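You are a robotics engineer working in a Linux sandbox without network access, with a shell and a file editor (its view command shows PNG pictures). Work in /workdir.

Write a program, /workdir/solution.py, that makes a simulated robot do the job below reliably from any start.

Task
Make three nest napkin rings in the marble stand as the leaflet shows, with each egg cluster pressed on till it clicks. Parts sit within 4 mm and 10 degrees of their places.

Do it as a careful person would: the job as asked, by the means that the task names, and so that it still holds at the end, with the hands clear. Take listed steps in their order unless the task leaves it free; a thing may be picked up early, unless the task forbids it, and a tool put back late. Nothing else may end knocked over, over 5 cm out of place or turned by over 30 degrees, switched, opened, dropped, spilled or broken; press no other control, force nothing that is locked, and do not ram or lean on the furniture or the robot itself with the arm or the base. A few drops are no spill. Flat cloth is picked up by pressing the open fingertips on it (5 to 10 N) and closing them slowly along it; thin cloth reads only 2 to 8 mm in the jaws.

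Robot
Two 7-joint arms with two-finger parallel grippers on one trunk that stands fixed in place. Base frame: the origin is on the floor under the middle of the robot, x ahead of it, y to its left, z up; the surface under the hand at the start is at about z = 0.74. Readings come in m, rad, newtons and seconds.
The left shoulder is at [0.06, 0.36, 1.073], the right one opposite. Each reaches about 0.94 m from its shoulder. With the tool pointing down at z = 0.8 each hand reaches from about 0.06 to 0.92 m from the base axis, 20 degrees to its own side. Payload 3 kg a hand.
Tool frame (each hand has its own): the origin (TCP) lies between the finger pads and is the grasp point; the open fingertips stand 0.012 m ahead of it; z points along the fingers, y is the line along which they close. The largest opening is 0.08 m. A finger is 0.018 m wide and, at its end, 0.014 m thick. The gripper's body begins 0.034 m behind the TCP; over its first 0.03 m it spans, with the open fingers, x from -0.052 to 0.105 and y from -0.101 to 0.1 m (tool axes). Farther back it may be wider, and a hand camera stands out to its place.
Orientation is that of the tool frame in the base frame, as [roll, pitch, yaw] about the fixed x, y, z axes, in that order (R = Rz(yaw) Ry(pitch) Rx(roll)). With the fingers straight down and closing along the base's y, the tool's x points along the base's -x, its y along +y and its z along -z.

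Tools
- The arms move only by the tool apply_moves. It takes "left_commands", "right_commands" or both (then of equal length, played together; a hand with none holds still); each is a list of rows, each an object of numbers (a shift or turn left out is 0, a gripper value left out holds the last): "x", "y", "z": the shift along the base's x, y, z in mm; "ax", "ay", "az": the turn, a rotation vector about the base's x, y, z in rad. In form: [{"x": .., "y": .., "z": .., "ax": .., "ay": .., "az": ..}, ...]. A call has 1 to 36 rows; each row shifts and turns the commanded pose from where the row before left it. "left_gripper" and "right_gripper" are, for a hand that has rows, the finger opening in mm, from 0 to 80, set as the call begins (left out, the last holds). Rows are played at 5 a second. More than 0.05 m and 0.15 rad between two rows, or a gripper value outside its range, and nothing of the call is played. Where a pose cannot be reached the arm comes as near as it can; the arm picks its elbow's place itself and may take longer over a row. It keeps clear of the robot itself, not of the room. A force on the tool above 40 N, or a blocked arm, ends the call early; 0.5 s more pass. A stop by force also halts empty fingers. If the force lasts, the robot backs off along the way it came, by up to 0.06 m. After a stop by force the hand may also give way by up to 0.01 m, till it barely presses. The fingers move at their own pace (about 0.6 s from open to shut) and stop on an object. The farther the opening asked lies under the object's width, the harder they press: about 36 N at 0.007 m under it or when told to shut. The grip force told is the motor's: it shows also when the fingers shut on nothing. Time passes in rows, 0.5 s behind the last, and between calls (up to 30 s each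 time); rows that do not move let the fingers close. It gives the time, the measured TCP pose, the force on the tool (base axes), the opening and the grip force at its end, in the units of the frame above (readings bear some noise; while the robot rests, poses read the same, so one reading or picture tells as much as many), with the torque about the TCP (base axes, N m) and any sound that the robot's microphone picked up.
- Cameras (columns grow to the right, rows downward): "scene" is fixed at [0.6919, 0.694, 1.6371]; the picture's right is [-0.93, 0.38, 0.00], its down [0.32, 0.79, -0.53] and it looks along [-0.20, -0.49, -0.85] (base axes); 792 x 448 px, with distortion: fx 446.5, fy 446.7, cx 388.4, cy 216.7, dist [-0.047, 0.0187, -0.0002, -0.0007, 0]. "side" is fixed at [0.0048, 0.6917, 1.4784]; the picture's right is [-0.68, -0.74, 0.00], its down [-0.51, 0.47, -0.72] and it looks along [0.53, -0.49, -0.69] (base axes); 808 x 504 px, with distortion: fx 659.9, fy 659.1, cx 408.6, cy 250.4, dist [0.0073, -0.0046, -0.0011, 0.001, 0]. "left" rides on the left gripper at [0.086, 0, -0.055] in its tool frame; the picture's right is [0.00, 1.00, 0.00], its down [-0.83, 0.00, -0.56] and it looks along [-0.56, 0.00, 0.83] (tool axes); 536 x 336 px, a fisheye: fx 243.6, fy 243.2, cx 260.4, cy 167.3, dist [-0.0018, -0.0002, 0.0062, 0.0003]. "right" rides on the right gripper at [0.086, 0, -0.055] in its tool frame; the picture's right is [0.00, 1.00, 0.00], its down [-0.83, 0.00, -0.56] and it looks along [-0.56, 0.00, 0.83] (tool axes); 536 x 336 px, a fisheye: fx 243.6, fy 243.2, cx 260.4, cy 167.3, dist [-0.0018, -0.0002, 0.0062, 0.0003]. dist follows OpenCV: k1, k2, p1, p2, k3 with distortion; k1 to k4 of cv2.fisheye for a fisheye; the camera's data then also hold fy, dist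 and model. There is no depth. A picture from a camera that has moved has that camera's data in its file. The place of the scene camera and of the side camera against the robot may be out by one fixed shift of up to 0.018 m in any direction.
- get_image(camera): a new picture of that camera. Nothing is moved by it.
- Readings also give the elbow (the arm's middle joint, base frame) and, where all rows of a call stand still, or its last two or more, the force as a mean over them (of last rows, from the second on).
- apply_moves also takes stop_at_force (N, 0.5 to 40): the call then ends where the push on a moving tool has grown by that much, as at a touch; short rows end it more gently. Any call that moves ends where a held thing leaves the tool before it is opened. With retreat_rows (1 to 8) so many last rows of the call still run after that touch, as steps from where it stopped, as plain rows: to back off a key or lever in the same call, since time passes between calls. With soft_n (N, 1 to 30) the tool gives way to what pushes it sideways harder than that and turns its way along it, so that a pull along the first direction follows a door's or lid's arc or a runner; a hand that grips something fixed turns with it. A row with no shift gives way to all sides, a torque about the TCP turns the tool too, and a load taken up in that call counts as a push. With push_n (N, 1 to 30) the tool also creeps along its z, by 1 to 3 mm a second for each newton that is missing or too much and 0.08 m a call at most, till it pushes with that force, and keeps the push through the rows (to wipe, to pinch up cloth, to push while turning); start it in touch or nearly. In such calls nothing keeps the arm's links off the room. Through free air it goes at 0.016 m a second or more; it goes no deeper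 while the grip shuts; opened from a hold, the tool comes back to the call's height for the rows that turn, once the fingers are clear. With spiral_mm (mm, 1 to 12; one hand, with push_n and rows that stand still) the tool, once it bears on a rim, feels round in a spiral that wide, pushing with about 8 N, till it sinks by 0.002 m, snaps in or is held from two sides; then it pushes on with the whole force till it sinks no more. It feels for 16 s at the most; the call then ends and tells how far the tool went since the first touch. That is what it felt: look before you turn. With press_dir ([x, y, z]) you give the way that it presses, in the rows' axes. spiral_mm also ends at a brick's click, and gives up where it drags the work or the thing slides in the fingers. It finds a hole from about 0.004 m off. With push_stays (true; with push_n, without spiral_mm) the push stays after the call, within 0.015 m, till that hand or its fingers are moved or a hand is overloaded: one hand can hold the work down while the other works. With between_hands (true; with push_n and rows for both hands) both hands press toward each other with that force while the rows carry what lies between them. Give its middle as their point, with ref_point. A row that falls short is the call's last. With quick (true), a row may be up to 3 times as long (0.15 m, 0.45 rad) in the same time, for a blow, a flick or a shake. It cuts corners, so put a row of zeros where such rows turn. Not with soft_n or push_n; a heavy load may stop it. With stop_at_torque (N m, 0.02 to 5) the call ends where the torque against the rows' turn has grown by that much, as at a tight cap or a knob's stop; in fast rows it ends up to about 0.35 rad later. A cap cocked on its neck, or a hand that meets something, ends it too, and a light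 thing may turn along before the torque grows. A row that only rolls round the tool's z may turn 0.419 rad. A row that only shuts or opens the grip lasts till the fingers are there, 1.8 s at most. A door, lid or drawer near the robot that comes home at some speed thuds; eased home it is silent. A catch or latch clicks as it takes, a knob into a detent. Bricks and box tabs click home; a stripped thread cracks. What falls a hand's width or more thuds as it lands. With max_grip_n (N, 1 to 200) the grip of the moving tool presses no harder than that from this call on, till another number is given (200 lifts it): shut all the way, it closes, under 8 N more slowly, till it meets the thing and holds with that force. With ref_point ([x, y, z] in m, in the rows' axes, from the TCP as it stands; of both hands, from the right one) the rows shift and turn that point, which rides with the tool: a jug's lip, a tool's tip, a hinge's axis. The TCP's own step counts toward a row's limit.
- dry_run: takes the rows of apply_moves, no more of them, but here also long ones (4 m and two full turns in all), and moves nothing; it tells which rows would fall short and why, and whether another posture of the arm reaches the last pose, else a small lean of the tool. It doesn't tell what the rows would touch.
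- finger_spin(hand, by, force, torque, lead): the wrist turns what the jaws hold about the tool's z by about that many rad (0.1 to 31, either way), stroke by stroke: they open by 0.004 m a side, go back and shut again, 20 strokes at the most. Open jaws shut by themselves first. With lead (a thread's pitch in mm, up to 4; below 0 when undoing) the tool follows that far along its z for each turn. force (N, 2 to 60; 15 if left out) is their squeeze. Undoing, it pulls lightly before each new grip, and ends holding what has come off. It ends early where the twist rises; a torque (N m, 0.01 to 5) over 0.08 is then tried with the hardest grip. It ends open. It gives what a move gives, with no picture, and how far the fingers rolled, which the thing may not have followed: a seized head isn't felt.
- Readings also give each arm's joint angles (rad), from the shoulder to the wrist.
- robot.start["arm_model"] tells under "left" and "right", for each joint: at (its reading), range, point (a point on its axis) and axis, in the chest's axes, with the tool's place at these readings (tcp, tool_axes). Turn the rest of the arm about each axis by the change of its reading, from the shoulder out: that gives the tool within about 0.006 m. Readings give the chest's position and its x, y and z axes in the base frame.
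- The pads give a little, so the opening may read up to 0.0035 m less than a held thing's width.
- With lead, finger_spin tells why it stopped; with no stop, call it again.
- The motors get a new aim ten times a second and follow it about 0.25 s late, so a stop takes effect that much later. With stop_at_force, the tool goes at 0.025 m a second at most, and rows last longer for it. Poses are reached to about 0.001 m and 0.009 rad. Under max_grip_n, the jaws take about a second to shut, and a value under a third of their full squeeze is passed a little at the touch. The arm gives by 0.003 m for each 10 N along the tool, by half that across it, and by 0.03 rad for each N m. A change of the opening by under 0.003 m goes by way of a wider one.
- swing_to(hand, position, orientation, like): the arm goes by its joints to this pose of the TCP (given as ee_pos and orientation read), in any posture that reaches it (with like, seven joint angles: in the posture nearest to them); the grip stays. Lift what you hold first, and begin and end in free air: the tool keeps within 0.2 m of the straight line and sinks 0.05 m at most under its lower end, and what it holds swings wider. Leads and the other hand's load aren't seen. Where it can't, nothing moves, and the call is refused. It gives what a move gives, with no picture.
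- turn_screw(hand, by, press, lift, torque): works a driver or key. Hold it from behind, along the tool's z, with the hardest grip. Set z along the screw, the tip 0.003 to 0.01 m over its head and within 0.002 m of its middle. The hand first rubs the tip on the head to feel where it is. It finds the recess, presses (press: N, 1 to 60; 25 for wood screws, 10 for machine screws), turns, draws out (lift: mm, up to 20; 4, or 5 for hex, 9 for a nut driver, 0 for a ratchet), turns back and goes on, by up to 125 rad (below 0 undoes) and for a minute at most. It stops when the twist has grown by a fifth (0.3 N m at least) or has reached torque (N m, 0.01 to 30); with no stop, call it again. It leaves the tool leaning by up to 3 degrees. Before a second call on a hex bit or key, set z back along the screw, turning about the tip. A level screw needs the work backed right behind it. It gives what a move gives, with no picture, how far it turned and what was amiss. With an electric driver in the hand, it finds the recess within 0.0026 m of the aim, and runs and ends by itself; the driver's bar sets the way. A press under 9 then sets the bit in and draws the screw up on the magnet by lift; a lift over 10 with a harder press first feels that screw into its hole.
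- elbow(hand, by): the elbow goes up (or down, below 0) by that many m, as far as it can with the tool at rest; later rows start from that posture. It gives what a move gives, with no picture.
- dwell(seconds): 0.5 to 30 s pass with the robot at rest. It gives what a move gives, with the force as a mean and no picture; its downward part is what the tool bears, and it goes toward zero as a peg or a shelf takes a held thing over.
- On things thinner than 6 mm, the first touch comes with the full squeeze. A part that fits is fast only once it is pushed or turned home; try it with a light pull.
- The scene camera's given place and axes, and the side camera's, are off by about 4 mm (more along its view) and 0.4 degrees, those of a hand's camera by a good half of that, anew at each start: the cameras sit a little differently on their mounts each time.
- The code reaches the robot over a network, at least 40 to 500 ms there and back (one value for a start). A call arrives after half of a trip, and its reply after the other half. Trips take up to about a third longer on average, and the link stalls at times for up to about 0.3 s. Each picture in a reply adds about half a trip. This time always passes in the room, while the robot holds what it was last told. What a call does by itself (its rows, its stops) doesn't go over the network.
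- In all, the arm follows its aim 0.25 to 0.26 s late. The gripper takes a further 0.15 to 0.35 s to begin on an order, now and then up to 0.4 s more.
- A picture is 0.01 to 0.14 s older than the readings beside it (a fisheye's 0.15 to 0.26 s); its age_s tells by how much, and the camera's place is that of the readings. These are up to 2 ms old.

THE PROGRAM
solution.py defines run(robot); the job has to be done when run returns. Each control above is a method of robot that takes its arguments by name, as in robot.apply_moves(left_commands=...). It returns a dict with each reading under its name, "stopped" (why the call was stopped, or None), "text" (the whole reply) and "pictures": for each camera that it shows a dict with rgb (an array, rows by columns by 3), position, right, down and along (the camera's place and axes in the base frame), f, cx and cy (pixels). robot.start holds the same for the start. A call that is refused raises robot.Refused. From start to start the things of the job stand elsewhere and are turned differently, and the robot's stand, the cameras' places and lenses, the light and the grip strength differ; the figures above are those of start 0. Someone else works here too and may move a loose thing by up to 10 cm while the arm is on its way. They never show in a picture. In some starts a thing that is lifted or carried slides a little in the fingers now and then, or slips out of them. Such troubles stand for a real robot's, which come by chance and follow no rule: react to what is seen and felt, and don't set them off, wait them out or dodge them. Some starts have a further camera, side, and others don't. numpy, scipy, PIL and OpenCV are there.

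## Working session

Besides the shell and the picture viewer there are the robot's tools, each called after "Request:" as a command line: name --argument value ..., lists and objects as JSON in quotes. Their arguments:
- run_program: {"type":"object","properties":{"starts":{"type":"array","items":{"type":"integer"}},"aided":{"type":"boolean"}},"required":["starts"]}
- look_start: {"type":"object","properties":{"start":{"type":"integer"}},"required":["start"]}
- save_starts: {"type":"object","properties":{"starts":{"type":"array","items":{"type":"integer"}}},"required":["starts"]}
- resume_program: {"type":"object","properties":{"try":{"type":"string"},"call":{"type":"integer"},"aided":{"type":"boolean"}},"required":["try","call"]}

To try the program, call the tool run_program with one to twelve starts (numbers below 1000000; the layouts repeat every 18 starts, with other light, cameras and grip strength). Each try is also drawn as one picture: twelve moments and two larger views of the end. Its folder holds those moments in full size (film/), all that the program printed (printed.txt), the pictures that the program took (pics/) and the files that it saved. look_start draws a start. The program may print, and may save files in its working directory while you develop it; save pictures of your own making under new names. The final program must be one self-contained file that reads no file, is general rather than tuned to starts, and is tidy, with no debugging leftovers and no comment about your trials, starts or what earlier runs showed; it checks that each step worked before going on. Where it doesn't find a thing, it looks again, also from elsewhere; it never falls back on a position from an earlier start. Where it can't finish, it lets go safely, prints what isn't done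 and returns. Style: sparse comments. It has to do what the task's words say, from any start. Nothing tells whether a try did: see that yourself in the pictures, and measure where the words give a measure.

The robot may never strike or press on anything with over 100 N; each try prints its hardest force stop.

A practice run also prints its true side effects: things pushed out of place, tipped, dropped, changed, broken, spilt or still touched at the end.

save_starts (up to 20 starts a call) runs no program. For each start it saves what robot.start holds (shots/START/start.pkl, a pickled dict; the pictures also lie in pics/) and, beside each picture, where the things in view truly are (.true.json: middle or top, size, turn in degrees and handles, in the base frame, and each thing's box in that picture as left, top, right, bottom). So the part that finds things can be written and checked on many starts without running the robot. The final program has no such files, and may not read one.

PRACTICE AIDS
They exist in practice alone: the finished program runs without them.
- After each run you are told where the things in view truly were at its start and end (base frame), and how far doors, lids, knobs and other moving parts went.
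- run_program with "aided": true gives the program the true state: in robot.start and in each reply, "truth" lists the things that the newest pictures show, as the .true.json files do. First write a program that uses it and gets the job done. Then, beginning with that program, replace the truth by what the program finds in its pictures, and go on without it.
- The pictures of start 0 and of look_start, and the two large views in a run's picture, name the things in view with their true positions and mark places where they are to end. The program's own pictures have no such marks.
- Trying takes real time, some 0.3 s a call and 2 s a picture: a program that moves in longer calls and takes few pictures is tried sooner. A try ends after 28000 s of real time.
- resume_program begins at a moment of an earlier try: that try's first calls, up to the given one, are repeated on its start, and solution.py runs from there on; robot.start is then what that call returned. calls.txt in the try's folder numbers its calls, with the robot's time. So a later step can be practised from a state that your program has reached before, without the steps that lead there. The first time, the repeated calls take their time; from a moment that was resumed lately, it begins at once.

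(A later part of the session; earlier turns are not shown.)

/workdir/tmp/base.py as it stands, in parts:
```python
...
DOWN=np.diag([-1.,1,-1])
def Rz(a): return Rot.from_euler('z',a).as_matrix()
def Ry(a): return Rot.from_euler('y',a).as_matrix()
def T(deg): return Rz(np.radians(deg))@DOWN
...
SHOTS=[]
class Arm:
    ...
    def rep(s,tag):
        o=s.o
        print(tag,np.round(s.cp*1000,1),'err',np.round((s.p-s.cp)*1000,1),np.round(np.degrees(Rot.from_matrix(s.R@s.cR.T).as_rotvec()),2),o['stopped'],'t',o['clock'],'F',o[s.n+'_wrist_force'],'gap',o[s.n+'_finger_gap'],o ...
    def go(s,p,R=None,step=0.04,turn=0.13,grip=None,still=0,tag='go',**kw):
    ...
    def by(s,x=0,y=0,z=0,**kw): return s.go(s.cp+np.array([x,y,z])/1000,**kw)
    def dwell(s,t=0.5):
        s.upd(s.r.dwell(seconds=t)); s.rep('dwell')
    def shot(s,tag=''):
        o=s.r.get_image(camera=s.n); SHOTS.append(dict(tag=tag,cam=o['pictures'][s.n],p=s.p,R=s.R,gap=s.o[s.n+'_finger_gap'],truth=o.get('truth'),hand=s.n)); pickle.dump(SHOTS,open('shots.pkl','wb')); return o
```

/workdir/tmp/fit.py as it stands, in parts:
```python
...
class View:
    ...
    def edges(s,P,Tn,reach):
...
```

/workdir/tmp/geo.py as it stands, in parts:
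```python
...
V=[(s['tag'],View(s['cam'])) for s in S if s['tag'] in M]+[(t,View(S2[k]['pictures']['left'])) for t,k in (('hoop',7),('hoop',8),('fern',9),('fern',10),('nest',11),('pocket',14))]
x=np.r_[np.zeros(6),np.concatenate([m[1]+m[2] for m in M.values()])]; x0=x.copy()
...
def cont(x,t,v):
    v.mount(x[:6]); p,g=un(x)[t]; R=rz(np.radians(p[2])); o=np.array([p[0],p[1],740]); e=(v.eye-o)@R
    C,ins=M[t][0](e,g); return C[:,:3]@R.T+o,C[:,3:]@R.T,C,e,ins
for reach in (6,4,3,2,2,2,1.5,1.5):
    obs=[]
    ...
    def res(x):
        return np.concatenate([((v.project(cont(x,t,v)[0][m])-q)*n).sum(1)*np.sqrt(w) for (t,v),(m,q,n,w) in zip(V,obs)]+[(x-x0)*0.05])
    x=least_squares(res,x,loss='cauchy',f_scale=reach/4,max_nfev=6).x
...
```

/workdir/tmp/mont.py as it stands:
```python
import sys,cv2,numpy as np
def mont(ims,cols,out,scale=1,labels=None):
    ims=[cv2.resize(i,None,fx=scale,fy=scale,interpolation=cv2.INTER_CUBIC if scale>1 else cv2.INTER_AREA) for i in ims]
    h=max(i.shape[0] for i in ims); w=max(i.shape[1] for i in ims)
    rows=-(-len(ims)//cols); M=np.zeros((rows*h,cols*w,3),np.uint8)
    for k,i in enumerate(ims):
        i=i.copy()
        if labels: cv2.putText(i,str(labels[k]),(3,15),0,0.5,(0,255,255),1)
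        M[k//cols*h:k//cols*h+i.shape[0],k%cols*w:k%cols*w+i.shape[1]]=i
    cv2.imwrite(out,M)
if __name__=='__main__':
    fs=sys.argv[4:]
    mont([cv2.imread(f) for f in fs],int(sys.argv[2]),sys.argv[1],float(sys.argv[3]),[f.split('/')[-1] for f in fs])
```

View /workdir/tmp/a.png

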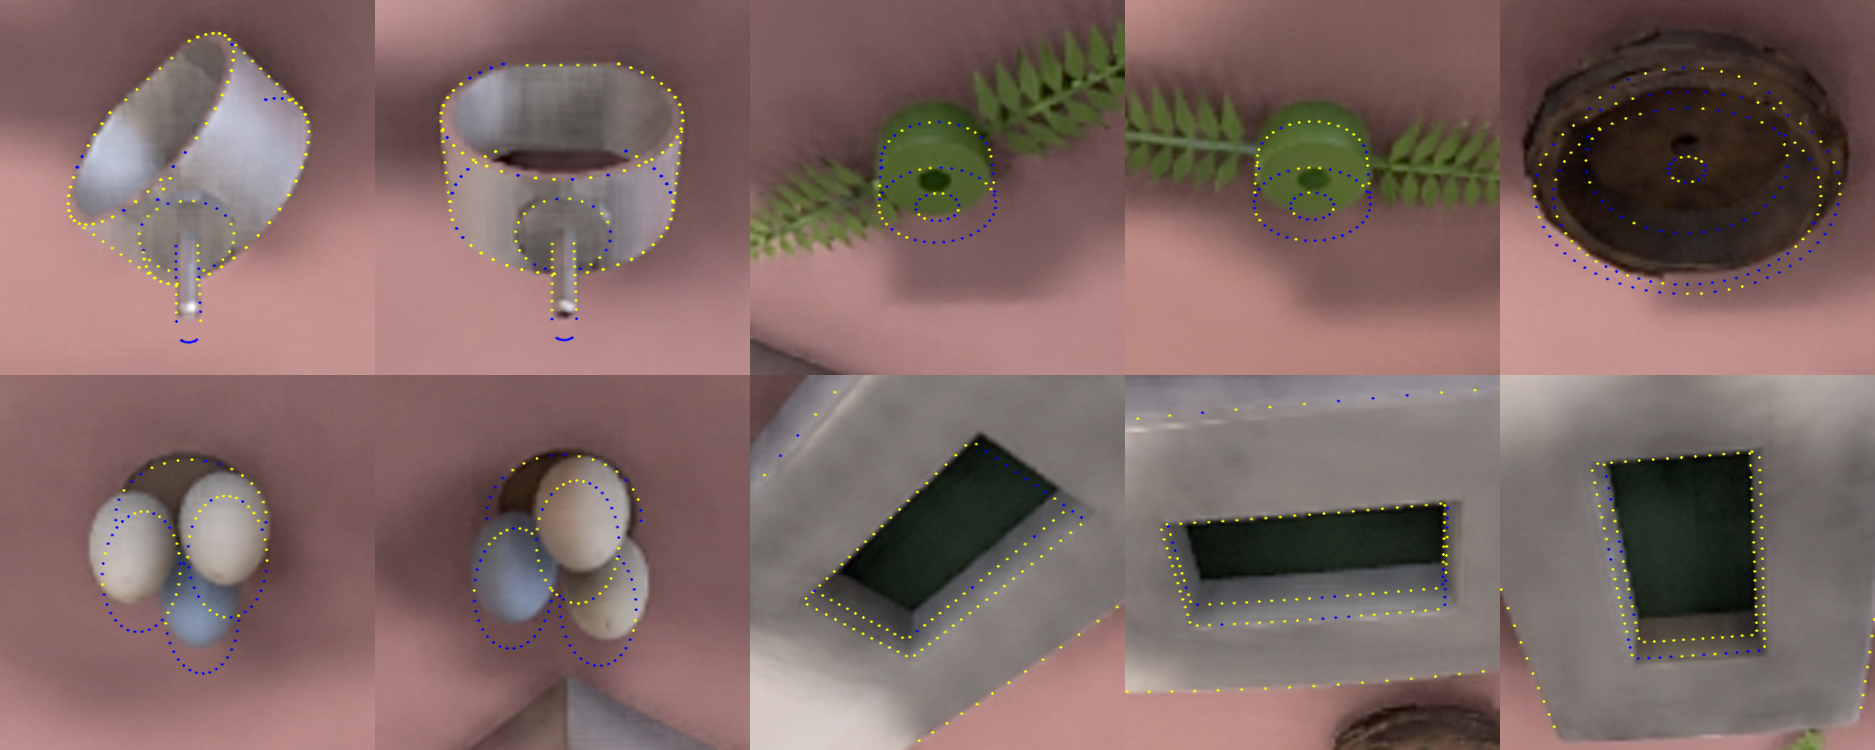

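```bash
cd /workdir; python3 - <<'E'
s=open('tmp/geo.py').read()
s=s.replace("for reach in (6,4,3,2,2,2,1.5,1.5):","""best=[]
for a in np.arange(-5,5.1,1):
  for b in np.arange(-5,5.1,1):
    x[:2]=a,b; sc=0
    for t,v in V[4:19:2]:
        P,Tn,C,e,ins=cont(x,t,v); sc+=v.edges(P,Tn,1.5)[2].mean()
    best.append((sc,a,b))
print(sorted(best)[-3:]); x[:2]=max(best)[1:]
for reach in (4,3,3,2,2,2,1.5,1.5):""")
s=s.replace("[(x-x0)*0.05]","[(x-x0)*np.where(np.arange(len(x))<6,0.3,reach**2/8)]")
open('tmp/geo.py','w').write(s)
E
python3 tmp/geo.py
```

```text
[(np.float32(5.37773), np.float64(-2.0), np.float64(5.0)), (np.float32(5.737687), np.float64(-2.0), np.float64(4.0)), (np.float32(5.753174), np.float64(-1.0), np.float64(4.0))]
mount [-2.81  3.18  0.31 -0.75  0.62 -1.14]
hoop [453.99 247.75 129.83] [23.79 21.77 11.03 21.45  8.44 47.19  1.95 63.75]
fern [587.96 326.7  165.  ] [8.43 8.6  2.41]
nest [693.91 220.93  -0.  ] [23.98 12.73 20.18 16.81  3.7   2.43 20.15]
egg [532.67 -77.7   85.29] [ 9.36 13.36  7.39 11.59 12.35]
pocket [601.74 201.18 -89.95] [22.95 11.85 21.99 22.41 11.45 11.15 31.49]
hoop 0.31; hoop 0.21; hoop 0.26; hoop 0.3; fern 0.21; fern 0.27; fern 0.42; fern 0.36; nest 0.34; nest 0.38; nest 0.5; egg 0.29; egg 0.24; egg 0.22; egg 0.25; pocket 0.2; pocket 0.31; pocket 0.23; pocket 0.22; hoop 0.28; hoop 0.36; fern 0.37; fern 0.78; nest 0.36; pocket 0.26; 
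```

View /workdir/tmp/a.png

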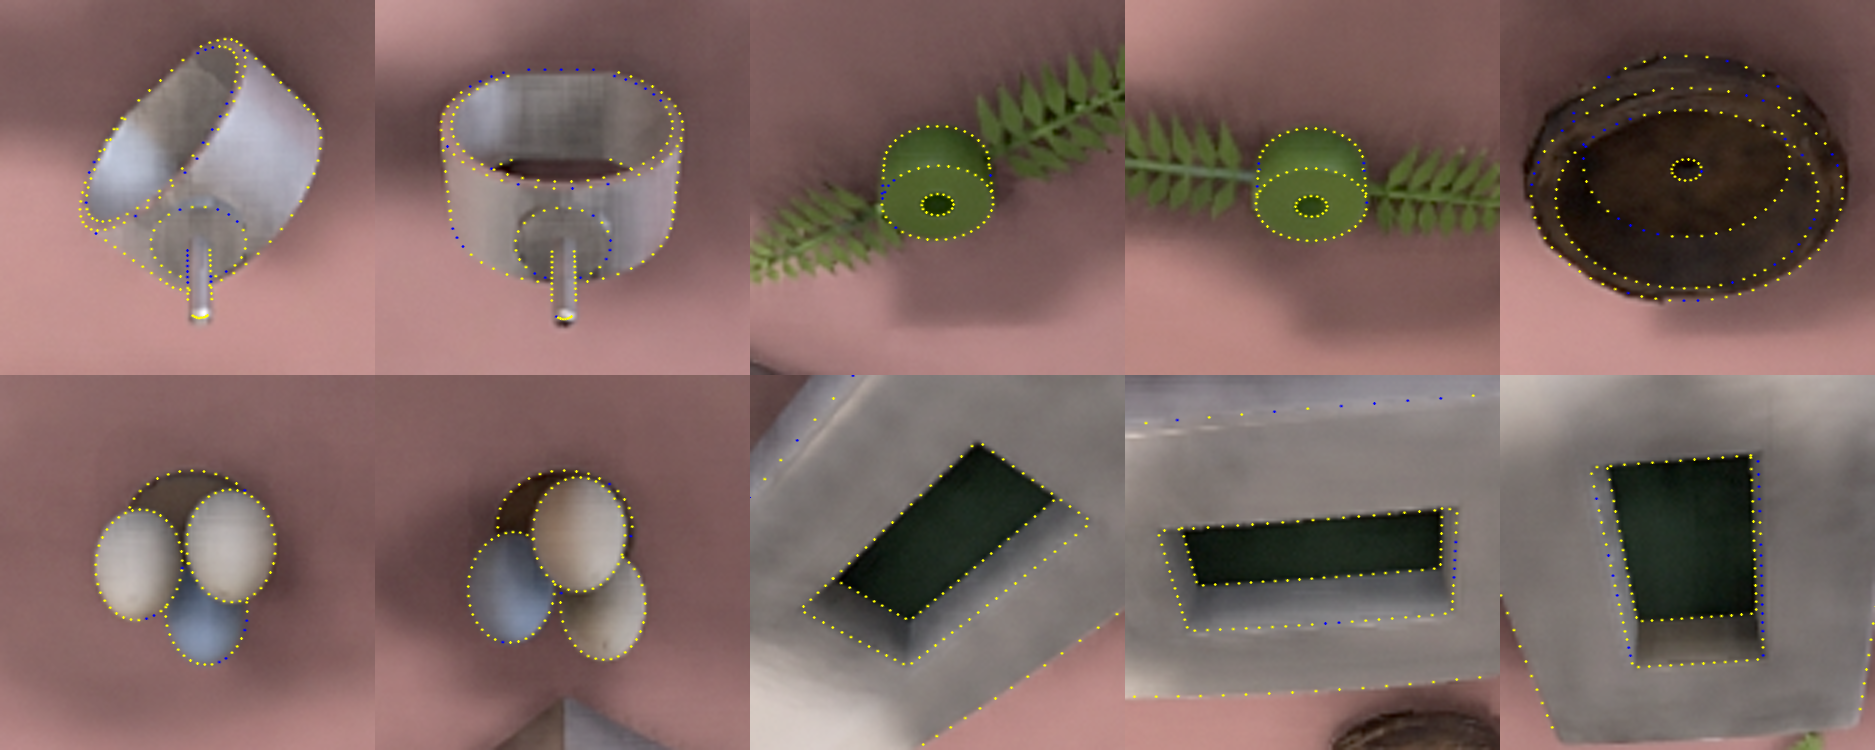

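```bash
cd /workdir
sed -i "s/\[l for l in o\['text'\].split('\\\\n') if not l.startswith(('left','right','chest','clock'))\]/[l[:200] for l in o['text'].split('\\\\n') if not l.startswith(('left','right','chest','clock','stopped'))]/; s/,o\['stopped'\],'t'/,(o['stopped'] or '')[:60],'t'/" tmp/base.py
cat tmp/base.py > solution.py; cat >> solution.py <<'E'
def run(robot):
    L=Arm(robot,'left')
    def over(p,yaw,z,zs=0.87,grip=None):
        L.go([L.cp[0],L.cp[1],zs],tag=0); L.go([p[0],p[1],zs],T(yaw),tag=0,grip=grip); L.go([p[0],p[1],z+0.01],tag=0); L.go([p[0],p[1],z],step=0.002,still=1,tag='over')
    def down(z,f=4,tag='down'): L.go([L.cp[0],L.cp[1],z],step=0.001,stop_at_force=f,tag=tag)
    b=np.array([0.0008,-0.0002])
    P=np.array([0.6013,0.201])+b
    over(np.array([0.454,0.2478])+b,-50.5,0.784,grip=45); L.shot('hoop_pre')
    L.by(grip=0,still=5,max_grip_n=20,tag='grip'); L.by(z=40); L.shot('hoop_held')
    over(P,-90,0.815); L.shot('hoop_hover')
    down(0.79); L.dwell(); L.shot('hoop_in'); L.by(grip=40,still=3); L.by(z=40); L.shot('hoop_done')
    over(np.array([0.588,0.3268])+b,75,0.7535,grip=35); L.shot('fern_pre')
    L.by(grip=0,still=5,max_grip_n=20,tag='grip'); L.by(z=40); L.shot('fern_held')
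    over(P+[0,0.02],0,0.85); L.shot('fern_hover'); L.go([*P,0.842],step=0.004); L.go([*P,0.836],step=0.001);
    down(0.808); L.dwell(); L.shot('fern_in'); L.by(grip=35,still=3); L.by(z=40); L.shot('fern_done')
    over(np.array([0.694,0.221])+b,0,0.7545,grip=75); L.shot('nest_pre')
    L.by(grip=0,still=5,max_grip_n=20,tag='grip'); L.by(z=40); L.shot('nest_held')
    over(P,0,0.865,0.88); L.shot('nest_hover'); L.go([*P,0.836],step=0.004);
    down(0.815); L.dwell(); L.shot('nest_in'); L.by(grip=70,still=3); L.by(z=40); L.shot('nest_done')
    over(np.array([0.5327,-0.0777])+b+0.0023*np.array([np.cos(np.radians(85)),np.sin(np.radians(85))]),-5,0.7625,0.88,grip=55); L.shot('egg_pre')
    L.by(grip=0,still=5,max_grip_n=20,tag='grip'); L.by(z=40); L.shot('egg_held')
    Q=P+[0,0.0023]
    over(Q,-5,0.865,0.89); L.shot('egg_hover'); L.go([*Q,0.843],step=0.004);
    down(0.825); L.dwell(); L.shot('egg_in'); down(0.82,15); L.dwell(); L.shot('egg_in2'); L.by(grip=55,still=3); L.by(z=40); L.shot('egg_done')
    L.by(grip=0,still=3); L.go([*P,0.855],step=0.005); down(0.83,30,'press'); L.dwell(); L.by(z=40,grip=60);  L.shot('egg_pressed')
    robot.get_image(camera='scene')
E
```

```text
(no output)
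```

Request:
run_program --starts '[5]' --aided true

```text
start 5: the program ran to its end; ended at 147 s after 90 calls; force stops 0; side effects: none; picture: runs/004_start5/film.png
truly, at the start (base frame, m): marble stand middle [0.601, 0.101, 0.751], turned -90.0 degrees; steel hoop middle [0.454, 0.248, 0.773], turned 129.0 degrees; fern sprig middle [0.745, 0.421, 0.744], turned 0.0 degrees; twig nest middle [0.654, -0.181, 0.747], turned 81.0 degrees; steel hoop middle [0.7, 0.385, 0.773], turned 82.0 degrees; fern sprig middle [0.588, 0.327, 0.744], turned 165.0 degrees; twig nest middle [0.614, -0.308, 0.747], turned -26.0 degrees; steel hoop middle [0.529, 0.07, 0.773], turned 66.0 degrees; fern sprig middle [0.622, 0.474, 0.744], turned 134.0 degrees; twig nest middle [0.694, 0.221, 0.747], turned -82.0 degrees; egg cluster middle [0.533, -0.076, 0.753], turned 85.0 degrees; egg cluster middle [0.512, -0.213, 0.753], turned 8.0 degrees; egg cluster middle [0.697, 0.072, 0.753], turned -16.0 degrees; leaflet middle [0.901, 0.17, 0.873], turned -91.0 degrees
truly, at the end (base frame, m): marble stand middle [0.601, 0.101, 0.751], turned -90.0 degrees; steel hoop middle [0.602, 0.201, 0.784], turned 90.0 degrees; fern sprig middle [0.745, 0.421, 0.744], turned 0.0 degrees; twig nest middle [0.654, -0.181, 0.747], turned 81.0 degrees; steel hoop middle [0.7, 0.385, 0.773], turned 82.0 degrees; fern sprig middle [0.602, 0.202, 0.803], turned 90.0 degrees; twig nest middle [0.614, -0.308, 0.747], turned -26.0 degrees; steel hoop middle [0.529, 0.07, 0.773], turned 66.0 degrees; fern sprig middle [0.622, 0.474, 0.744], turned 134.0 degrees; twig nest middle [0.602, 0.202, 0.814], turned -82.0 degrees; egg cluster middle [0.602, 0.203, 0.825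], turned 85.0 degrees; egg cluster middle [0.512, -0.213, 0.753], turned 8.0 degrees; egg cluster middle [0.697, 0.072, 0.753], turned -16.0 degrees; leaflet middle [0.901, 0.17, 0.873], turned -91.0 degrees
1] gap 0.0496 20.3 []
down [602.1 200.8 815. ] err [-0.2  0.2  7.1] [-0.09  0.11 -0.09] stopped in row 17 (left hand): the force on the tool changed t 92.9 F [-0.5, 0.2, 0.1] gap 0.0496 20.6 []
dwell [601.9 201.  822.1] err [0.  0.  0.1] [-0.09  0.11 -0.09]  t 94.1 F [-0.8, 0.3, 0.4] gap 0.0496 20.6 []
go [601.9 201.  822.1] err [0.  0.  0.1] [-0.09  0.   -0.09]  t 96.5 F [0.6, 0.2, 0.3] gap 0.0696 0.1 []
go [601.9 201.  862.1] err [-1.4 -0.6 -1.6] [-0.09  0.   -0.09]  t 97.7 F [0.2, 0.2, 0.0] gap 0.0696 0.1 []
over [533.7 -75.6 762.5] err [-0.3 -0.5 -0.6] [-0.01  0.23  0.21]  t 105.0 F [-0.5, 0.0, 0.3] gap 0.0549 0.0 []
grip [533.7 -75.6 762.5] err [-0.3 -0.5 -0.6] [-0.01  0.23  0.21]  t 109.1 F [-0.4, 0.0, -0.7] gap 0.0274 19.7 []
go [533.7 -75.6 802.5] err [ 0.1 -0.1 -1. ] [0.11 0.22 0.21]  t 110.3 F [1.0, 0.4, 1.3] gap 0.0274 20.5 []
over [602.1 203.1 865. ] err [-1.6  0.5  0.1] [-0.08  0.12  0.1 ]  t 117.7 F [0.0, 0.8, -0.3] gap 0.0275 20.1 []
go [602.1 203.1 843. ] err [-1.5 -0.7 -0.6] [-0.08  0.12  0.1 ]  t 120.0 F [-0.3, -0.9, -0.4] gap 0.0275 20.9 []
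down [602.1 203.1 825. ] err [-0.7 -0.3 12.6] [-0.21  0.02  0.1 ] stopped in row 9 (left hand): the force on the tool changed  t 122.7 F [1.6, -0.8, 0.9] gap 0.0275 20.9 ['heard: snap']
dwell [601.4 202.8 837.6] err [-0.3  0.7  0.1] [-0.21 -0.1   0.1 ]  t 123.9 F [0.6, -1.0, -0.6] gap 0.0275 20.3 []
down [601.4 202.8 820. ] err [ 1.1  0.9 17.5] [-0.09  0.01  0.1 ] stopped in row 8 (left hand): the force on the tool changed  t 126.8 F [-0.2, 0.4, 1.0] gap 0.0275 21.0 []
dwell [602.5 203.7 837.5] err [-0.7 -0.4  0. ] [ 0.01 -0.17 -0.02]  t 128.1 F [0.8, 0.0, -0.5] gap 0.0275 20.4 []
go [602.5 203.7 837.5] err [-1.1 -0.6 -0.2] [-0.1  -0.11 -0.02]  t 130.6 F [-0.2, 0.7, 0.8] gap 0.0548 0.1 []
go [602.5 203.7 877.5] err [-2.2 -0.8 -0.3] [-0.11 -0.16 -0.02]  t 131.8 F [0.4, 0.6, 0.0] gap 0.0548 0.0 []
go [602.5 203.7 877.5] err [-2.1 -0.8 -0.4] [-0.1  -0.11 -0.02]  t 136.6 F [-0.8, -0.1, 0.3] gap 0.0002 0.0 []
go [602.1 200.8 855. ] err [-2.2 -2.  -0.9] [ 0.01 -0.12 -0.02]  t 138.4 F [0.5, -0.3, 0.5] gap 0.0002 0.2 []
press [602.1 200.8 830. ] err [ 2.1 -1.7 20.1] [-0.15 -0.62 -0.02] stopped in row 21 (left hand): the force on the tool changed t 143.5 F [-0.3, 0.2, 2.7] gap 0.0002 0.7 []
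dwell [604.2 199.1 850.1] err [ 0.  -0.1  0. ] [-0.04 -0.69 -0.02]  t 144.7 F [-0.1, 0.6, 3.6] gap 0.0002 0.2 []
go [604.2 199.1 890.1] err [-0.3  0.3 -1.5] [-0.03 -0.63 -0.02]  t 146.4 F [0.3, -0.1, 0.1] gap 0.0599 0.1 []
```

```bash
cd /workdir; cat runs/004_start5/printed.txt | grep -v '^go' | cut -c1-330; python3 - <<'E'
import sys,pickle; sys.path.insert(0,'tmp')
from mont import mont
import numpy as np
S=pickle.load(open('runs/004_start5/shots.pkl','rb'))
mont([np.ascontiguousarray(s['cam']['rgb'][90:300,140:380,::-1]) for s in S],7,'tmp/a.png',1.15,[s['tag'] for s in S])
E
```

```text
over [454.8 247.6 784. ] err [ 0.3  0.  -0.3] [ 0.06 -0.07  0.1 ]  t 7.2 F [-0.2, -0.5, -0.3] gap 0.0451 0.0 []
grip [454.8 247.6 784. ] err [ 0.3  0.1 -0.3] [ 0.06 -0.07  0.1 ]  t 10.9 F [0.3, 0.3, 0.7] gap 0.0215 20.9 []
over [602.1 200.8 815. ] err [-0.4  0.5 -0.7] [ 0.12 -0.32  0.3 ]  t 19.2 F [0.1, -0.1, 0.2] gap 0.0213 19.2 []
down [602.1 200.8 790. ] err [-0.5 -0.2  8.8] [ 0.12 -0.21  0.3 ] stopped in row 18 (left hand): the force on the tool changed t 23.9 F [-0.1, -0.4, -0.2] gap 0.0213 18.8 []
dwell [601.6 200.6 798.8] err [0. 0. 0.] [ 0.12 -0.21  0.3 ]  t 25.2 F [-0.8, 0.9, -0.2] gap 0.0213 18.8 []
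over [588.8 326.6 753.5] err [-1.   1.1 -0.2] [-0.02 -0.09 -0.02]  t 39.3 F [0.7, -0.5, 0.0] gap 0.0348 0.1 []
grip [588.8 326.6 753.5] err [-1.   1.1 -0.1] [-0.02 -0.09 -0.02]  t 42.8 F [-0.3, 0.2, 1.0] gap 0.0174 21.1 []
over [602.1 220.8 850. ] err [-0.9  1.  -0.3] [-0.03  0.11 -0.09]  t 51.7 F [0.5, 0.1, 0.0] gap 0.0174 20.3 []
down [602.1 200.8 808. ] err [-0.1  0.5  3.6] [-0.03  0.11 -0.09] stopped in row 27 (left hand): the force on the tool changed t 62.5 F [0.1, 0.4, 0.3] gap 0.0174 20.2 []
dwell [602.  201.3 811.6] err [-0.2  0.6  0.6] [-0.03  0.11 -0.09]  t 63.7 F [0.8, -0.4, 1.7] gap 0.0174 21.1 []
over [694.8 220.8 754.5] err [-0.7  0.1 -0.1] [ 0.03  0.11 -0.09]  t 73.7 F [0.6, -0.7, 0.1] gap 0.0753 0.0 []
grip [694.8 220.8 754.5] err [-0.6  0.1  0. ] [ 0.03  0.11 -0.09]  t 77.7 F [0.4, 0.0, 0.1] gap 0.0497 16.8 []
over [602.1 200.8 865. ] err [-0.1  0.2 -0.4] [-0.09  0.   -0.09]  t 85.8 F [0.6, -0.2, -0.5] gap 0.0496 20.7 []
down [602.1 200.8 815. ] err [-0.2  0.2  7.1] [-0.09  0.11 -0.09] stopped in row 17 (left hand): the force on the tool changed t 92.9 F [-0.5, 0.2, 0.1] gap 0.0496 20.6 []
dwell [601.9 201.  822.1] err [0.  0.  0.1] [-0.09  0.11 -0.09]  t 94.1 F [-0.8, 0.3, 0.4] gap 0.0496 20.6 []
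over [533.7 -75.6 762.5] err [-0.3 -0.5 -0.6] [-0.01  0.23  0.21]  t 105.0 F [-0.5, 0.0, 0.3] gap 0.0549 0.0 []
grip [533.7 -75.6 762.5] err [-0.3 -0.5 -0.6] [-0.01  0.23  0.21]  t 109.1 F [-0.4, 0.0, -0.7] gap 0.0274 19.7 []
over [602.1 203.1 865. ] err [-1.6  0.5  0.1] [-0.08  0.12  0.1 ]  t 117.7 F [0.0, 0.8, -0.3] gap 0.0275 20.1 []
down [602.1 203.1 825. ] err [-0.7 -0.3 12.6] [-0.21  0.02  0.1 ] stopped in row 9 (left hand): the force on the tool changed  t 122.7 F [1.6, -0.8, 0.9] gap 0.0275 20.9 ['heard: snap']
dwell [601.4 202.8 837.6] err [-0.3  0.7  0.1] [-0.21 -0.1   0.1 ]  t 123.9 F [0.6, -1.0, -0.6] gap 0.0275 20.3 []
down [601.4 202.8 820. ] err [ 1.1  0.9 17.5] [-0.09  0.01  0.1 ] stopped in row 8 (left hand): the force on the tool changed  t 126.8 F [-0.2, 0.4, 1.0] gap 0.0275 21.0 []
dwell [602.5 203.7 837.5] err [-0.7 -0.4  0. ] [ 0.01 -0.17 -0.02]  t 128.1 F [0.8, 0.0, -0.5] gap 0.0275 20.4 []
press [602.1 200.8 830. ] err [ 2.1 -1.7 20.1] [-0.15 -0.62 -0.02] stopped in row 21 (left hand): the force on the tool changed t 143.5 F [-0.3, 0.2, 2.7] gap 0.0002 0.7 []
dwell [604.2 199.1 850.1] err [ 0.  -0.1  0. ] [-0.04 -0.69 -0.02]  t 144.7 F [-0.1, 0.6, 3.6] gap 0.0002 0.2 []
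```

View /workdir/tmp/a.png

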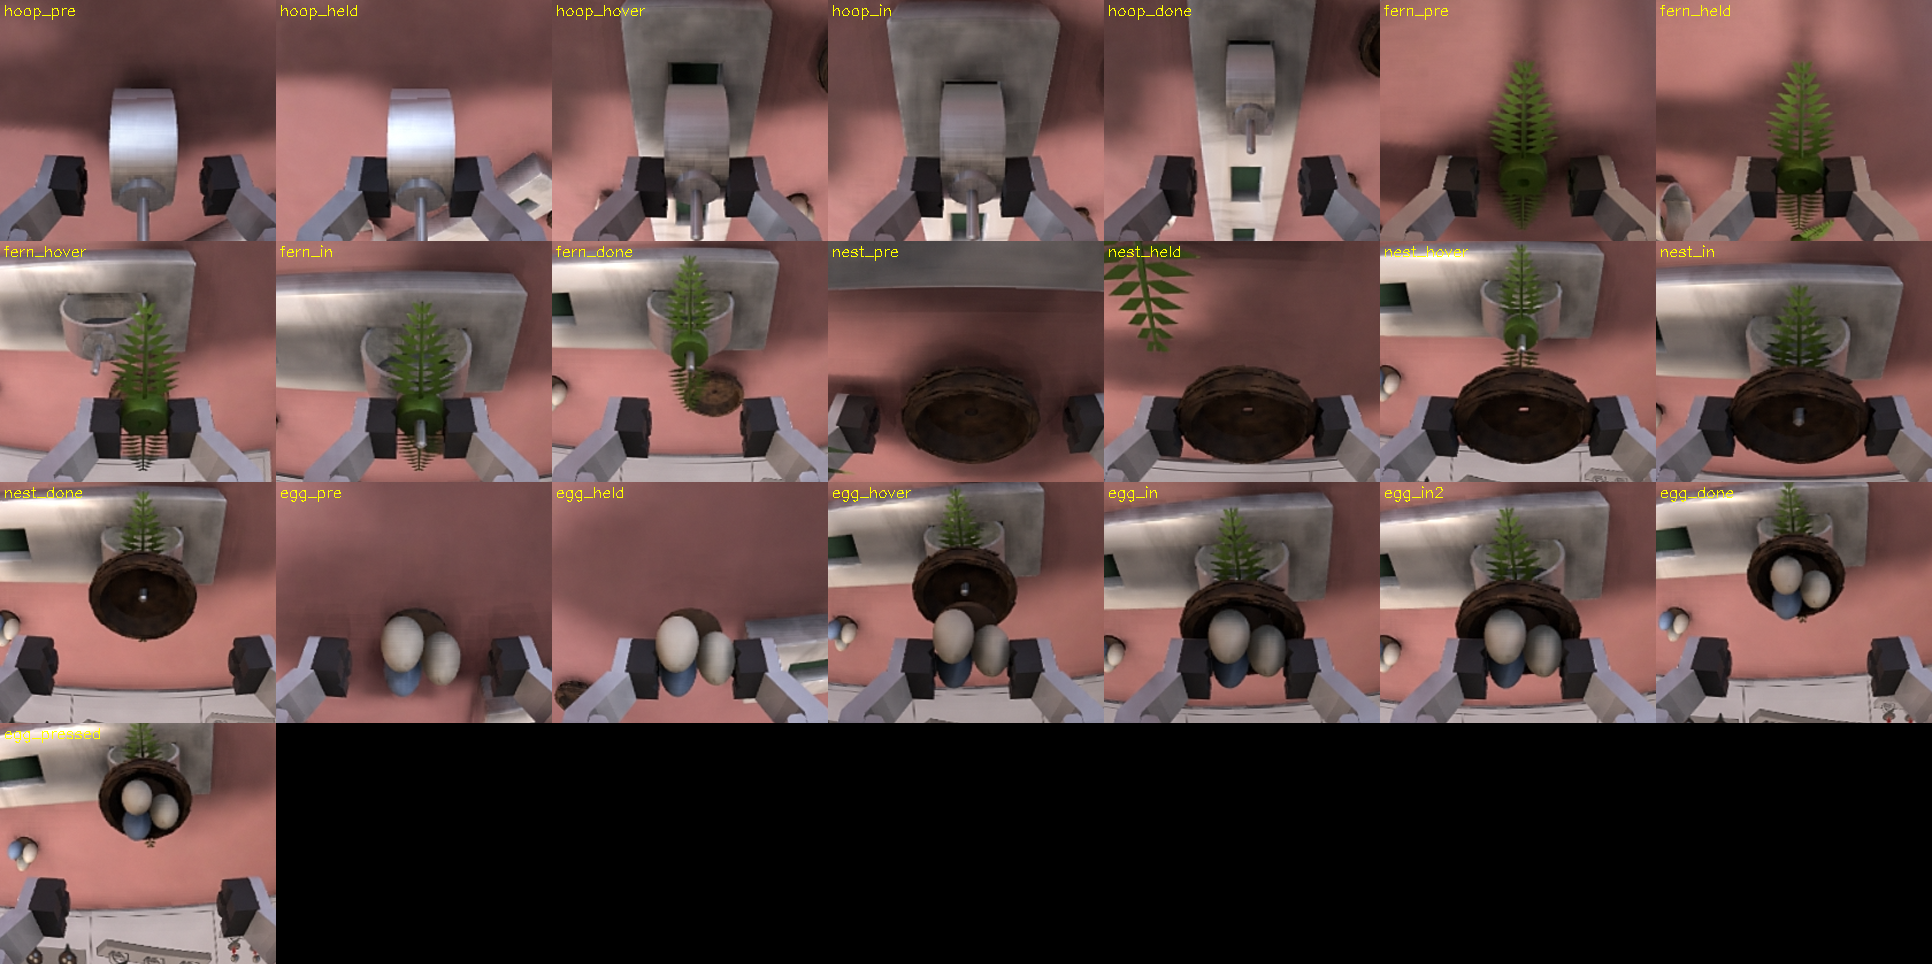

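```bash
cd /workdir
cat tmp/base.py > solution.py; cat >> solution.py <<'E'
def run(robot):
    L=Arm(robot,'left'); R=Arm(robot,'right')
    st=[t for t in robot.start['truth'] if t['name']=='marble stand'][0]['centre']
    parts=[t['centre'] for t in robot.start['truth'] if t['name'] in('twig nest','egg cluster')]
    L.go([0.42,0.45,1.0],T(0),tag=0)
    for p in ([0.68,-0.17],[0.416,-0.17]):
        R.go(p+[0.96],T(0),still=1,tag=0); R.shot('survey')
    c=min(parts,key=lambda p:np.hypot(p[0]-0.55,p[1]+0.15))
    def calib(A,c):
        for yaw,pitch,z in ((60,0,0.85),(0,0,0.83),(-60,0,0.85),(-30,20,0.86),(30,-15,0.87)):
            Rm=Rz(np.radians(yaw))@Ry(np.radians(pitch))@DOWN
            A.go([c[0],c[1],z],Rm,still=2,tag=0); A.shot('calib')
    calib(R,c)
    R.go([0.4,-0.36,1.05],T(0),tag=0)
    for p in ([0.416,0.45],[0.646,0.45],[0.646,0.13],[0.416,0.13]):
        L.go(p+[0.96],T(0),still=1,tag=0); L.shot('survey')
    calib(L,[min(st[0],0.62),st[1]])
    L.go([0.42,0.45,1.0],T(0),tag=0)
    SHOTS.append(robot.start); pickle.dump(SHOTS,open('shots.pkl','wb'))
E
```

```text
(no output)
```

Request:
run_program --starts '[18,19,20,21,22,23]' --aided true

```text
start 18: the program ran to its end; ended at 55 s after 35 calls; force stops 0; side effects: none; picture: runs/005_start18/film.png
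truly, at the start (base frame, m): marble stand middle [0.423, 0.309, 0.751], turned -20.0 degrees; steel hoop middle [0.395, 0.51, 0.773], turned 62.0 degrees; fern sprig middle [0.52, 0.528, 0.744], turned -172.0 degrees; twig nest middle [0.586, -0.046, 0.747], turned 136.0 degrees; steel hoop middle [0.58, 0.541, 0.773], turned 88.0 degrees; fern sprig middle [0.663, 0.3, 0.744], turned 143.0 degrees; twig nest middle [0.737, -0.125, 0.747], turned 158.0 degrees; steel hoop middle [0.641, 0.519, 0.773], turned 144.0 degrees; fern sprig middle [0.725, 0.41, 0.744], turned 49.0 degrees; twig nest middle [0.533, 0.185, 0.747], turned -91.0 degrees; egg cluster middle [0.676, 0.204, 0.753], turned -158.0 degrees; egg cluster middle [0.647, 0.111, 0.753], turned -12.0 degrees; egg cluster middle [0.736, 0.133, 0.753], turned 28.0 degrees
truly, at the end (base frame, m): marble stand middle [0.423, 0.309, 0.751], turned -20.0 degrees; steel hoop middle [0.395, 0.51, 0.773], turned 62.0 degrees; fern sprig middle [0.52, 0.528, 0.744], turned -172.0 degrees; twig nest middle [0.586, -0.046, 0.747], turned 136.0 degrees; steel hoop middle [0.58, 0.541, 0.773], turned 88.0 degrees; fern sprig middle [0.663, 0.3, 0.744], turned 143.0 degrees; twig nest middle [0.737, -0.125, 0.747], turned 158.0 degrees; steel hoop middle [0.641, 0.519, 0.773], turned 144.0 degrees; fern sprig middle [0.725, 0.41, 0.744], turned 49.0 degrees; twig nest middle [0.533, 0.185, 0.747], turned -91.0 degrees; egg cluster middle [0.676, 0.204, 0.753], turned -158.0 degrees; egg cluster middle [0.647, 0.111, 0.753], turned -12.0 degrees; egg cluster middle [0.736, 0.133, 0.753], turned 28.0 degrees

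start 19: the program ran to its end; ended at 65 s after 35 calls; force stops 0; side effects: none; picture: runs/005_start19/film.png
truly, at the start (base frame, m): marble stand middle [0.707, 0.064, 0.751], turned -101.0 degrees; steel hoop middle [0.815, 0.051, 0.773], turned 48.0 degrees; fern sprig middle [0.825, 0.354, 0.744], turned 123.0 degrees; twig nest middle [0.592, 0.061, 0.747], turned -6.0 degrees; steel hoop middle [0.583, 0.185, 0.773], turned -83.0 degrees; fern sprig middle [0.805, 0.466, 0.744], turned 98.0 degrees; twig nest middle [0.67, -0.262, 0.747], turned -127.0 degrees; steel hoop middle [0.572, 0.391, 0.773], turned 65.0 degrees; fern sprig middle [0.641, 0.47, 0.744], turned -100.0 degrees; twig nest middle [0.594, -0.053, 0.747], turned -52.0 degrees; egg cluster middle [0.805, -0.12, 0.753], turned -64.0 degrees; egg cluster middle [0.814, -0.028, 0.753], turned -59.0 degrees; egg cluster middle [0.515, 0.007, 0.753], turned 121.0 degrees; leaflet middle [0.962, 0.049, 0.873], turned -89.0 degrees
truly, at the end (base frame, m): marble stand middle [0.707, 0.064, 0.751], turned -101.0 degrees; steel hoop middle [0.815, 0.051, 0.773], turned 48.0 degrees; fern sprig middle [0.825, 0.354, 0.744], turned 123.0 degrees; twig nest middle [0.592, 0.061, 0.747], turned -6.0 degrees; steel hoop middle [0.583, 0.185, 0.773], turned -83.0 degrees; fern sprig middle [0.805, 0.466, 0.744], turned 98.0 degrees; twig nest middle [0.67, -0.262, 0.747], turned -127.0 degrees; steel hoop middle [0.572, 0.391, 0.773], turned 65.0 degrees; fern sprig middle [0.641, 0.47, 0.744], turned -100.0 degrees; twig nest middle [0.594, -0.053, 0.747], turned -52.0 degrees; egg cluster middle [0.805, -0.12, 0.753], turned -64.0 degrees; egg cluster middle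 [0.814, -0.028, 0.753], turned -59.0 degrees; egg cluster middle [0.515, 0.007, 0.753], turned 121.0 degrees

start 20: the program ran to its end; ended at 53 s after 35 calls; force stops 0; side effects: none; picture: runs/005_start20/film.png
truly, at the start (base frame, m): marble stand middle [0.578, 0.223, 0.751], turned 104.0 degrees; steel hoop middle [0.604, 0.552, 0.773], turned 67.0 degrees; fern sprig middle [0.444, 0.241, 0.744], turned -71.0 degrees; twig nest middle [0.522, -0.025, 0.747], turned -99.0 degrees; steel hoop middle [0.539, 0.421, 0.773], turned -116.0 degrees; fern sprig middle [0.718, 0.461, 0.744], turned -99.0 degrees; twig nest middle [0.469, -0.18, 0.747], turned 42.0 degrees; steel hoop middle [0.743, 0.252, 0.773], turned -98.0 degrees; fern sprig middle [0.355, 0.358, 0.744], turned 165.0 degrees; twig nest middle [0.738, 0.157, 0.747], turned -29.0 degrees; egg cluster middle [0.464, 0.124, 0.753], turned -58.0 degrees; egg cluster middle [0.634, 0.008, 0.753], turned 56.0 degrees; egg cluster middle [0.69, 0.282, 0.753], turned -172.0 degrees
truly, at the end (base frame, m): marble stand middle [0.578, 0.223, 0.751], turned 104.0 degrees; steel hoop middle [0.604, 0.552, 0.773], turned 67.0 degrees; fern sprig middle [0.444, 0.241, 0.744], turned -71.0 degrees; twig nest middle [0.522, -0.025, 0.747], turned -99.0 degrees; steel hoop middle [0.539, 0.421, 0.773], turned -116.0 degrees; fern sprig middle [0.718, 0.461, 0.744], turned -99.0 degrees; twig nest middle [0.469, -0.18, 0.747], turned 42.0 degrees; steel hoop middle [0.743, 0.252, 0.773], turned -98.0 degrees; fern sprig middle [0.355, 0.358, 0.744], turned 165.0 degrees; twig nest middle [0.738, 0.157, 0.747], turned -29.0 degrees; egg cluster middle [0.464, 0.124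, 0.753], turned -58.0 degrees; egg cluster middle [0.634, 0.008, 0.753], turned 56.0 degrees; egg cluster middle [0.69, 0.282, 0.753], turned -172.0 degrees

start 21: the program ran to its end; ended at 51 s after 35 calls; force stops 0; side effects: none; picture: runs/005_start21/film.png
truly, at the start (base frame, m): marble stand middle [0.589, 0.057, 0.751], turned -87.0 degrees; steel hoop middle [0.417, 0.038, 0.773], turned -105.0 degrees; fern sprig middle [0.681, 0.458, 0.744], turned 142.0 degrees; twig nest middle [0.486, 0.094, 0.747], turned 106.0 degrees; steel hoop middle [0.387, 0.172, 0.773], turned 176.0 degrees; fern sprig middle [0.534, 0.307, 0.744], turned -62.0 degrees; twig nest middle [0.61, -0.191, 0.747], turned 141.0 degrees; steel hoop middle [0.747, 0.074, 0.773], turned 37.0 degrees; fern sprig middle [0.484, 0.43, 0.744], turned 175.0 degrees; twig nest middle [0.464, -0.1, 0.747], turned -34.0 degrees; egg cluster middle [0.662, -0.095, 0.753], turned 85.0 degrees; egg cluster middle [0.664, -0.023, 0.753], turned -84.0 degrees; egg cluster middle [0.74, -0.185, 0.753], turned -18.0 degrees; leaflet middle [0.906, 0.064, 0.873], turned -92.0 degrees
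truly, at the end (base frame, m): marble stand middle [0.589, 0.057, 0.751], turned -87.0 degrees; steel hoop middle [0.417, 0.038, 0.773], turned -105.0 degrees; fern sprig middle [0.681, 0.458, 0.744], turned 142.0 degrees; twig nest middle [0.486, 0.094, 0.747], turned 106.0 degrees; steel hoop middle [0.387, 0.172, 0.773], turned 176.0 degrees; fern sprig middle [0.534, 0.307, 0.744], turned -62.0 degrees; twig nest middle [0.61, -0.191, 0.747], turned 141.0 degrees; steel hoop middle [0.747, 0.074, 0.773], turned 37.0 degrees; fern sprig middle [0.484, 0.43, 0.744], turned 175.0 degrees; twig nest middle [0.464, -0.1, 0.747], turned -34.0 degrees; egg cluster middle [0.662, -0.095, 0.753], turned 85.0 degrees; egg cluster middle [0.664, -0.023, 0.753], turned -84.0 degrees; egg cluster middle [0.74, -0.185, 0.753], turned -18.0 degrees

start 22: the program ran to its end; ended at 52 s after 35 calls; force stops 0; side effects: none; picture: runs/005_start22/film.png
truly, at the start (base frame, m): marble stand middle [0.604, 0.135, 0.751], turned 11.0 degrees; steel hoop middle [0.471, -0.003, 0.773], turned 28.0 degrees; fern sprig middle [0.803, 0.427, 0.744], turned 4.0 degrees; twig nest middle [0.772, -0.051, 0.747], turned -127.0 degrees; steel hoop middle [0.56, 0.243, 0.773], turned 149.0 degrees; fern sprig middle [0.722, 0.427, 0.744], turned 28.0 degrees; twig nest middle [0.605, 0.011, 0.747], turned -99.0 degrees; steel hoop middle [0.758, 0.335, 0.773], turned -160.0 degrees; fern sprig middle [0.569, 0.518, 0.744], turned -165.0 degrees; twig nest middle [0.528, -0.193, 0.747], turned 51.0 degrees; egg cluster middle [0.423, -0.064, 0.753], turned 117.0 degrees; egg cluster middle [0.88, -0.166, 0.753], turned 123.0 degrees; egg cluster middle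 [0.689, -0.287, 0.753], turned 160.0 degrees; leaflet middle [0.945, 0.141, 0.873], turned -92.0 degrees
truly, at the end (base frame, m): marble stand middle [0.604, 0.135, 0.751], turned 11.0 degrees; steel hoop middle [0.471, -0.003, 0.773], turned 28.0 degrees; fern sprig middle [0.803, 0.427, 0.744], turned 4.0 degrees; twig nest middle [0.772, -0.051, 0.747], turned -127.0 degrees; steel hoop middle [0.56, 0.243, 0.773], turned 149.0 degrees; fern sprig middle [0.722, 0.427, 0.744], turned 28.0 degrees; twig nest middle [0.605, 0.011, 0.747], turned -99.0 degrees; steel hoop middle [0.758, 0.335, 0.773], turned -160.0 degrees; fern sprig middle [0.569, 0.518, 0.744], turned -165.0 degrees; twig nest middle [0.528, -0.193, 0.747], turned 51.0 degrees; egg cluster middle [0.423, -0.064, 0.753], turned 117.0 degrees; egg cluster middle [0.88, -0.166, 0.753], turned 123.0 degrees; egg cluster middle [0.689, -0.287, 0.753], turned 160.0 degrees

start 23: the program ran to its end; ended at 54 s after 35 calls; force stops 0; side effects: none; picture: runs/005_start23/film.png
truly, at the start (base frame, m): marble stand middle [0.601, 0.101, 0.751], turned -90.0 degrees; steel hoop middle [0.454, 0.248, 0.773], turned 129.0 degrees; fern sprig middle [0.745, 0.421, 0.744], turned 0.0 degrees; twig nest middle [0.654, -0.181, 0.747], turned 81.0 degrees; steel hoop middle [0.7, 0.385, 0.773], turned 82.0 degrees; fern sprig middle [0.588, 0.327, 0.744], turned 165.0 degrees; twig nest middle [0.614, -0.308, 0.747], turned -26.0 degrees; steel hoop middle [0.529, 0.07, 0.773], turned 66.0 degrees; fern sprig middle [0.622, 0.474, 0.744], turned 134.0 degrees; twig nest middle [0.694, 0.221, 0.747], turned -82.0 degrees; egg cluster middle [0.533, -0.076, 0.753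], turned 85.0 degrees; egg cluster middle [0.512, -0.213, 0.753], turned 8.0 degrees; egg cluster middle [0.697, 0.072, 0.753], turned -16.0 degrees; leaflet middle [0.901, 0.17, 0.873], turned -91.0 degrees
truly, at the end (base frame, m): marble stand middle [0.601, 0.101, 0.751], turned -90.0 degrees; steel hoop middle [0.454, 0.248, 0.773], turned 129.0 degrees; fern sprig middle [0.745, 0.421, 0.744], turned 0.0 degrees; twig nest middle [0.654, -0.181, 0.747], turned 81.0 degrees; steel hoop middle [0.7, 0.385, 0.773], turned 82.0 degrees; fern sprig middle [0.588, 0.327, 0.744], turned 165.0 degrees; twig nest middle [0.614, -0.308, 0.747], turned -26.0 degrees; steel hoop middle [0.529, 0.07, 0.773], turned 66.0 degrees; fern sprig middle [0.622, 0.474, 0.744], turned 134.0 degrees; twig nest middle [0.694, 0.221, 0.747], turned -82.0 degrees; egg cluster middle [0.533, -0.076, 0.753], turned 85.0 degrees; egg cluster middle [0.512, -0.213, 0.753], turned 8.0 degrees; egg cluster middle [0.697, 0.072, 0.753], turned -16.0 degrees
```

```bash
cd /workdir; python3 - <<'E'
import sys,pickle; sys.path.insert(0,'tmp')
from mont import mont
import numpy as np
S=pickle.load(open('runs/005_start20/shots.pkl','rb'))[:-1]
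S2=pickle.load(open('runs/005_start18/shots.pkl','rb'))[:-1]
mont([np.ascontiguousarray(s['cam']['rgb'][:,:,::-1]) for s in [S[k] for k in (0,1,7,8,9,10)]+[S2[k] for k in (1,8,9)]],3,'tmp/a.png',1)
E
```

```text
(no output)
```

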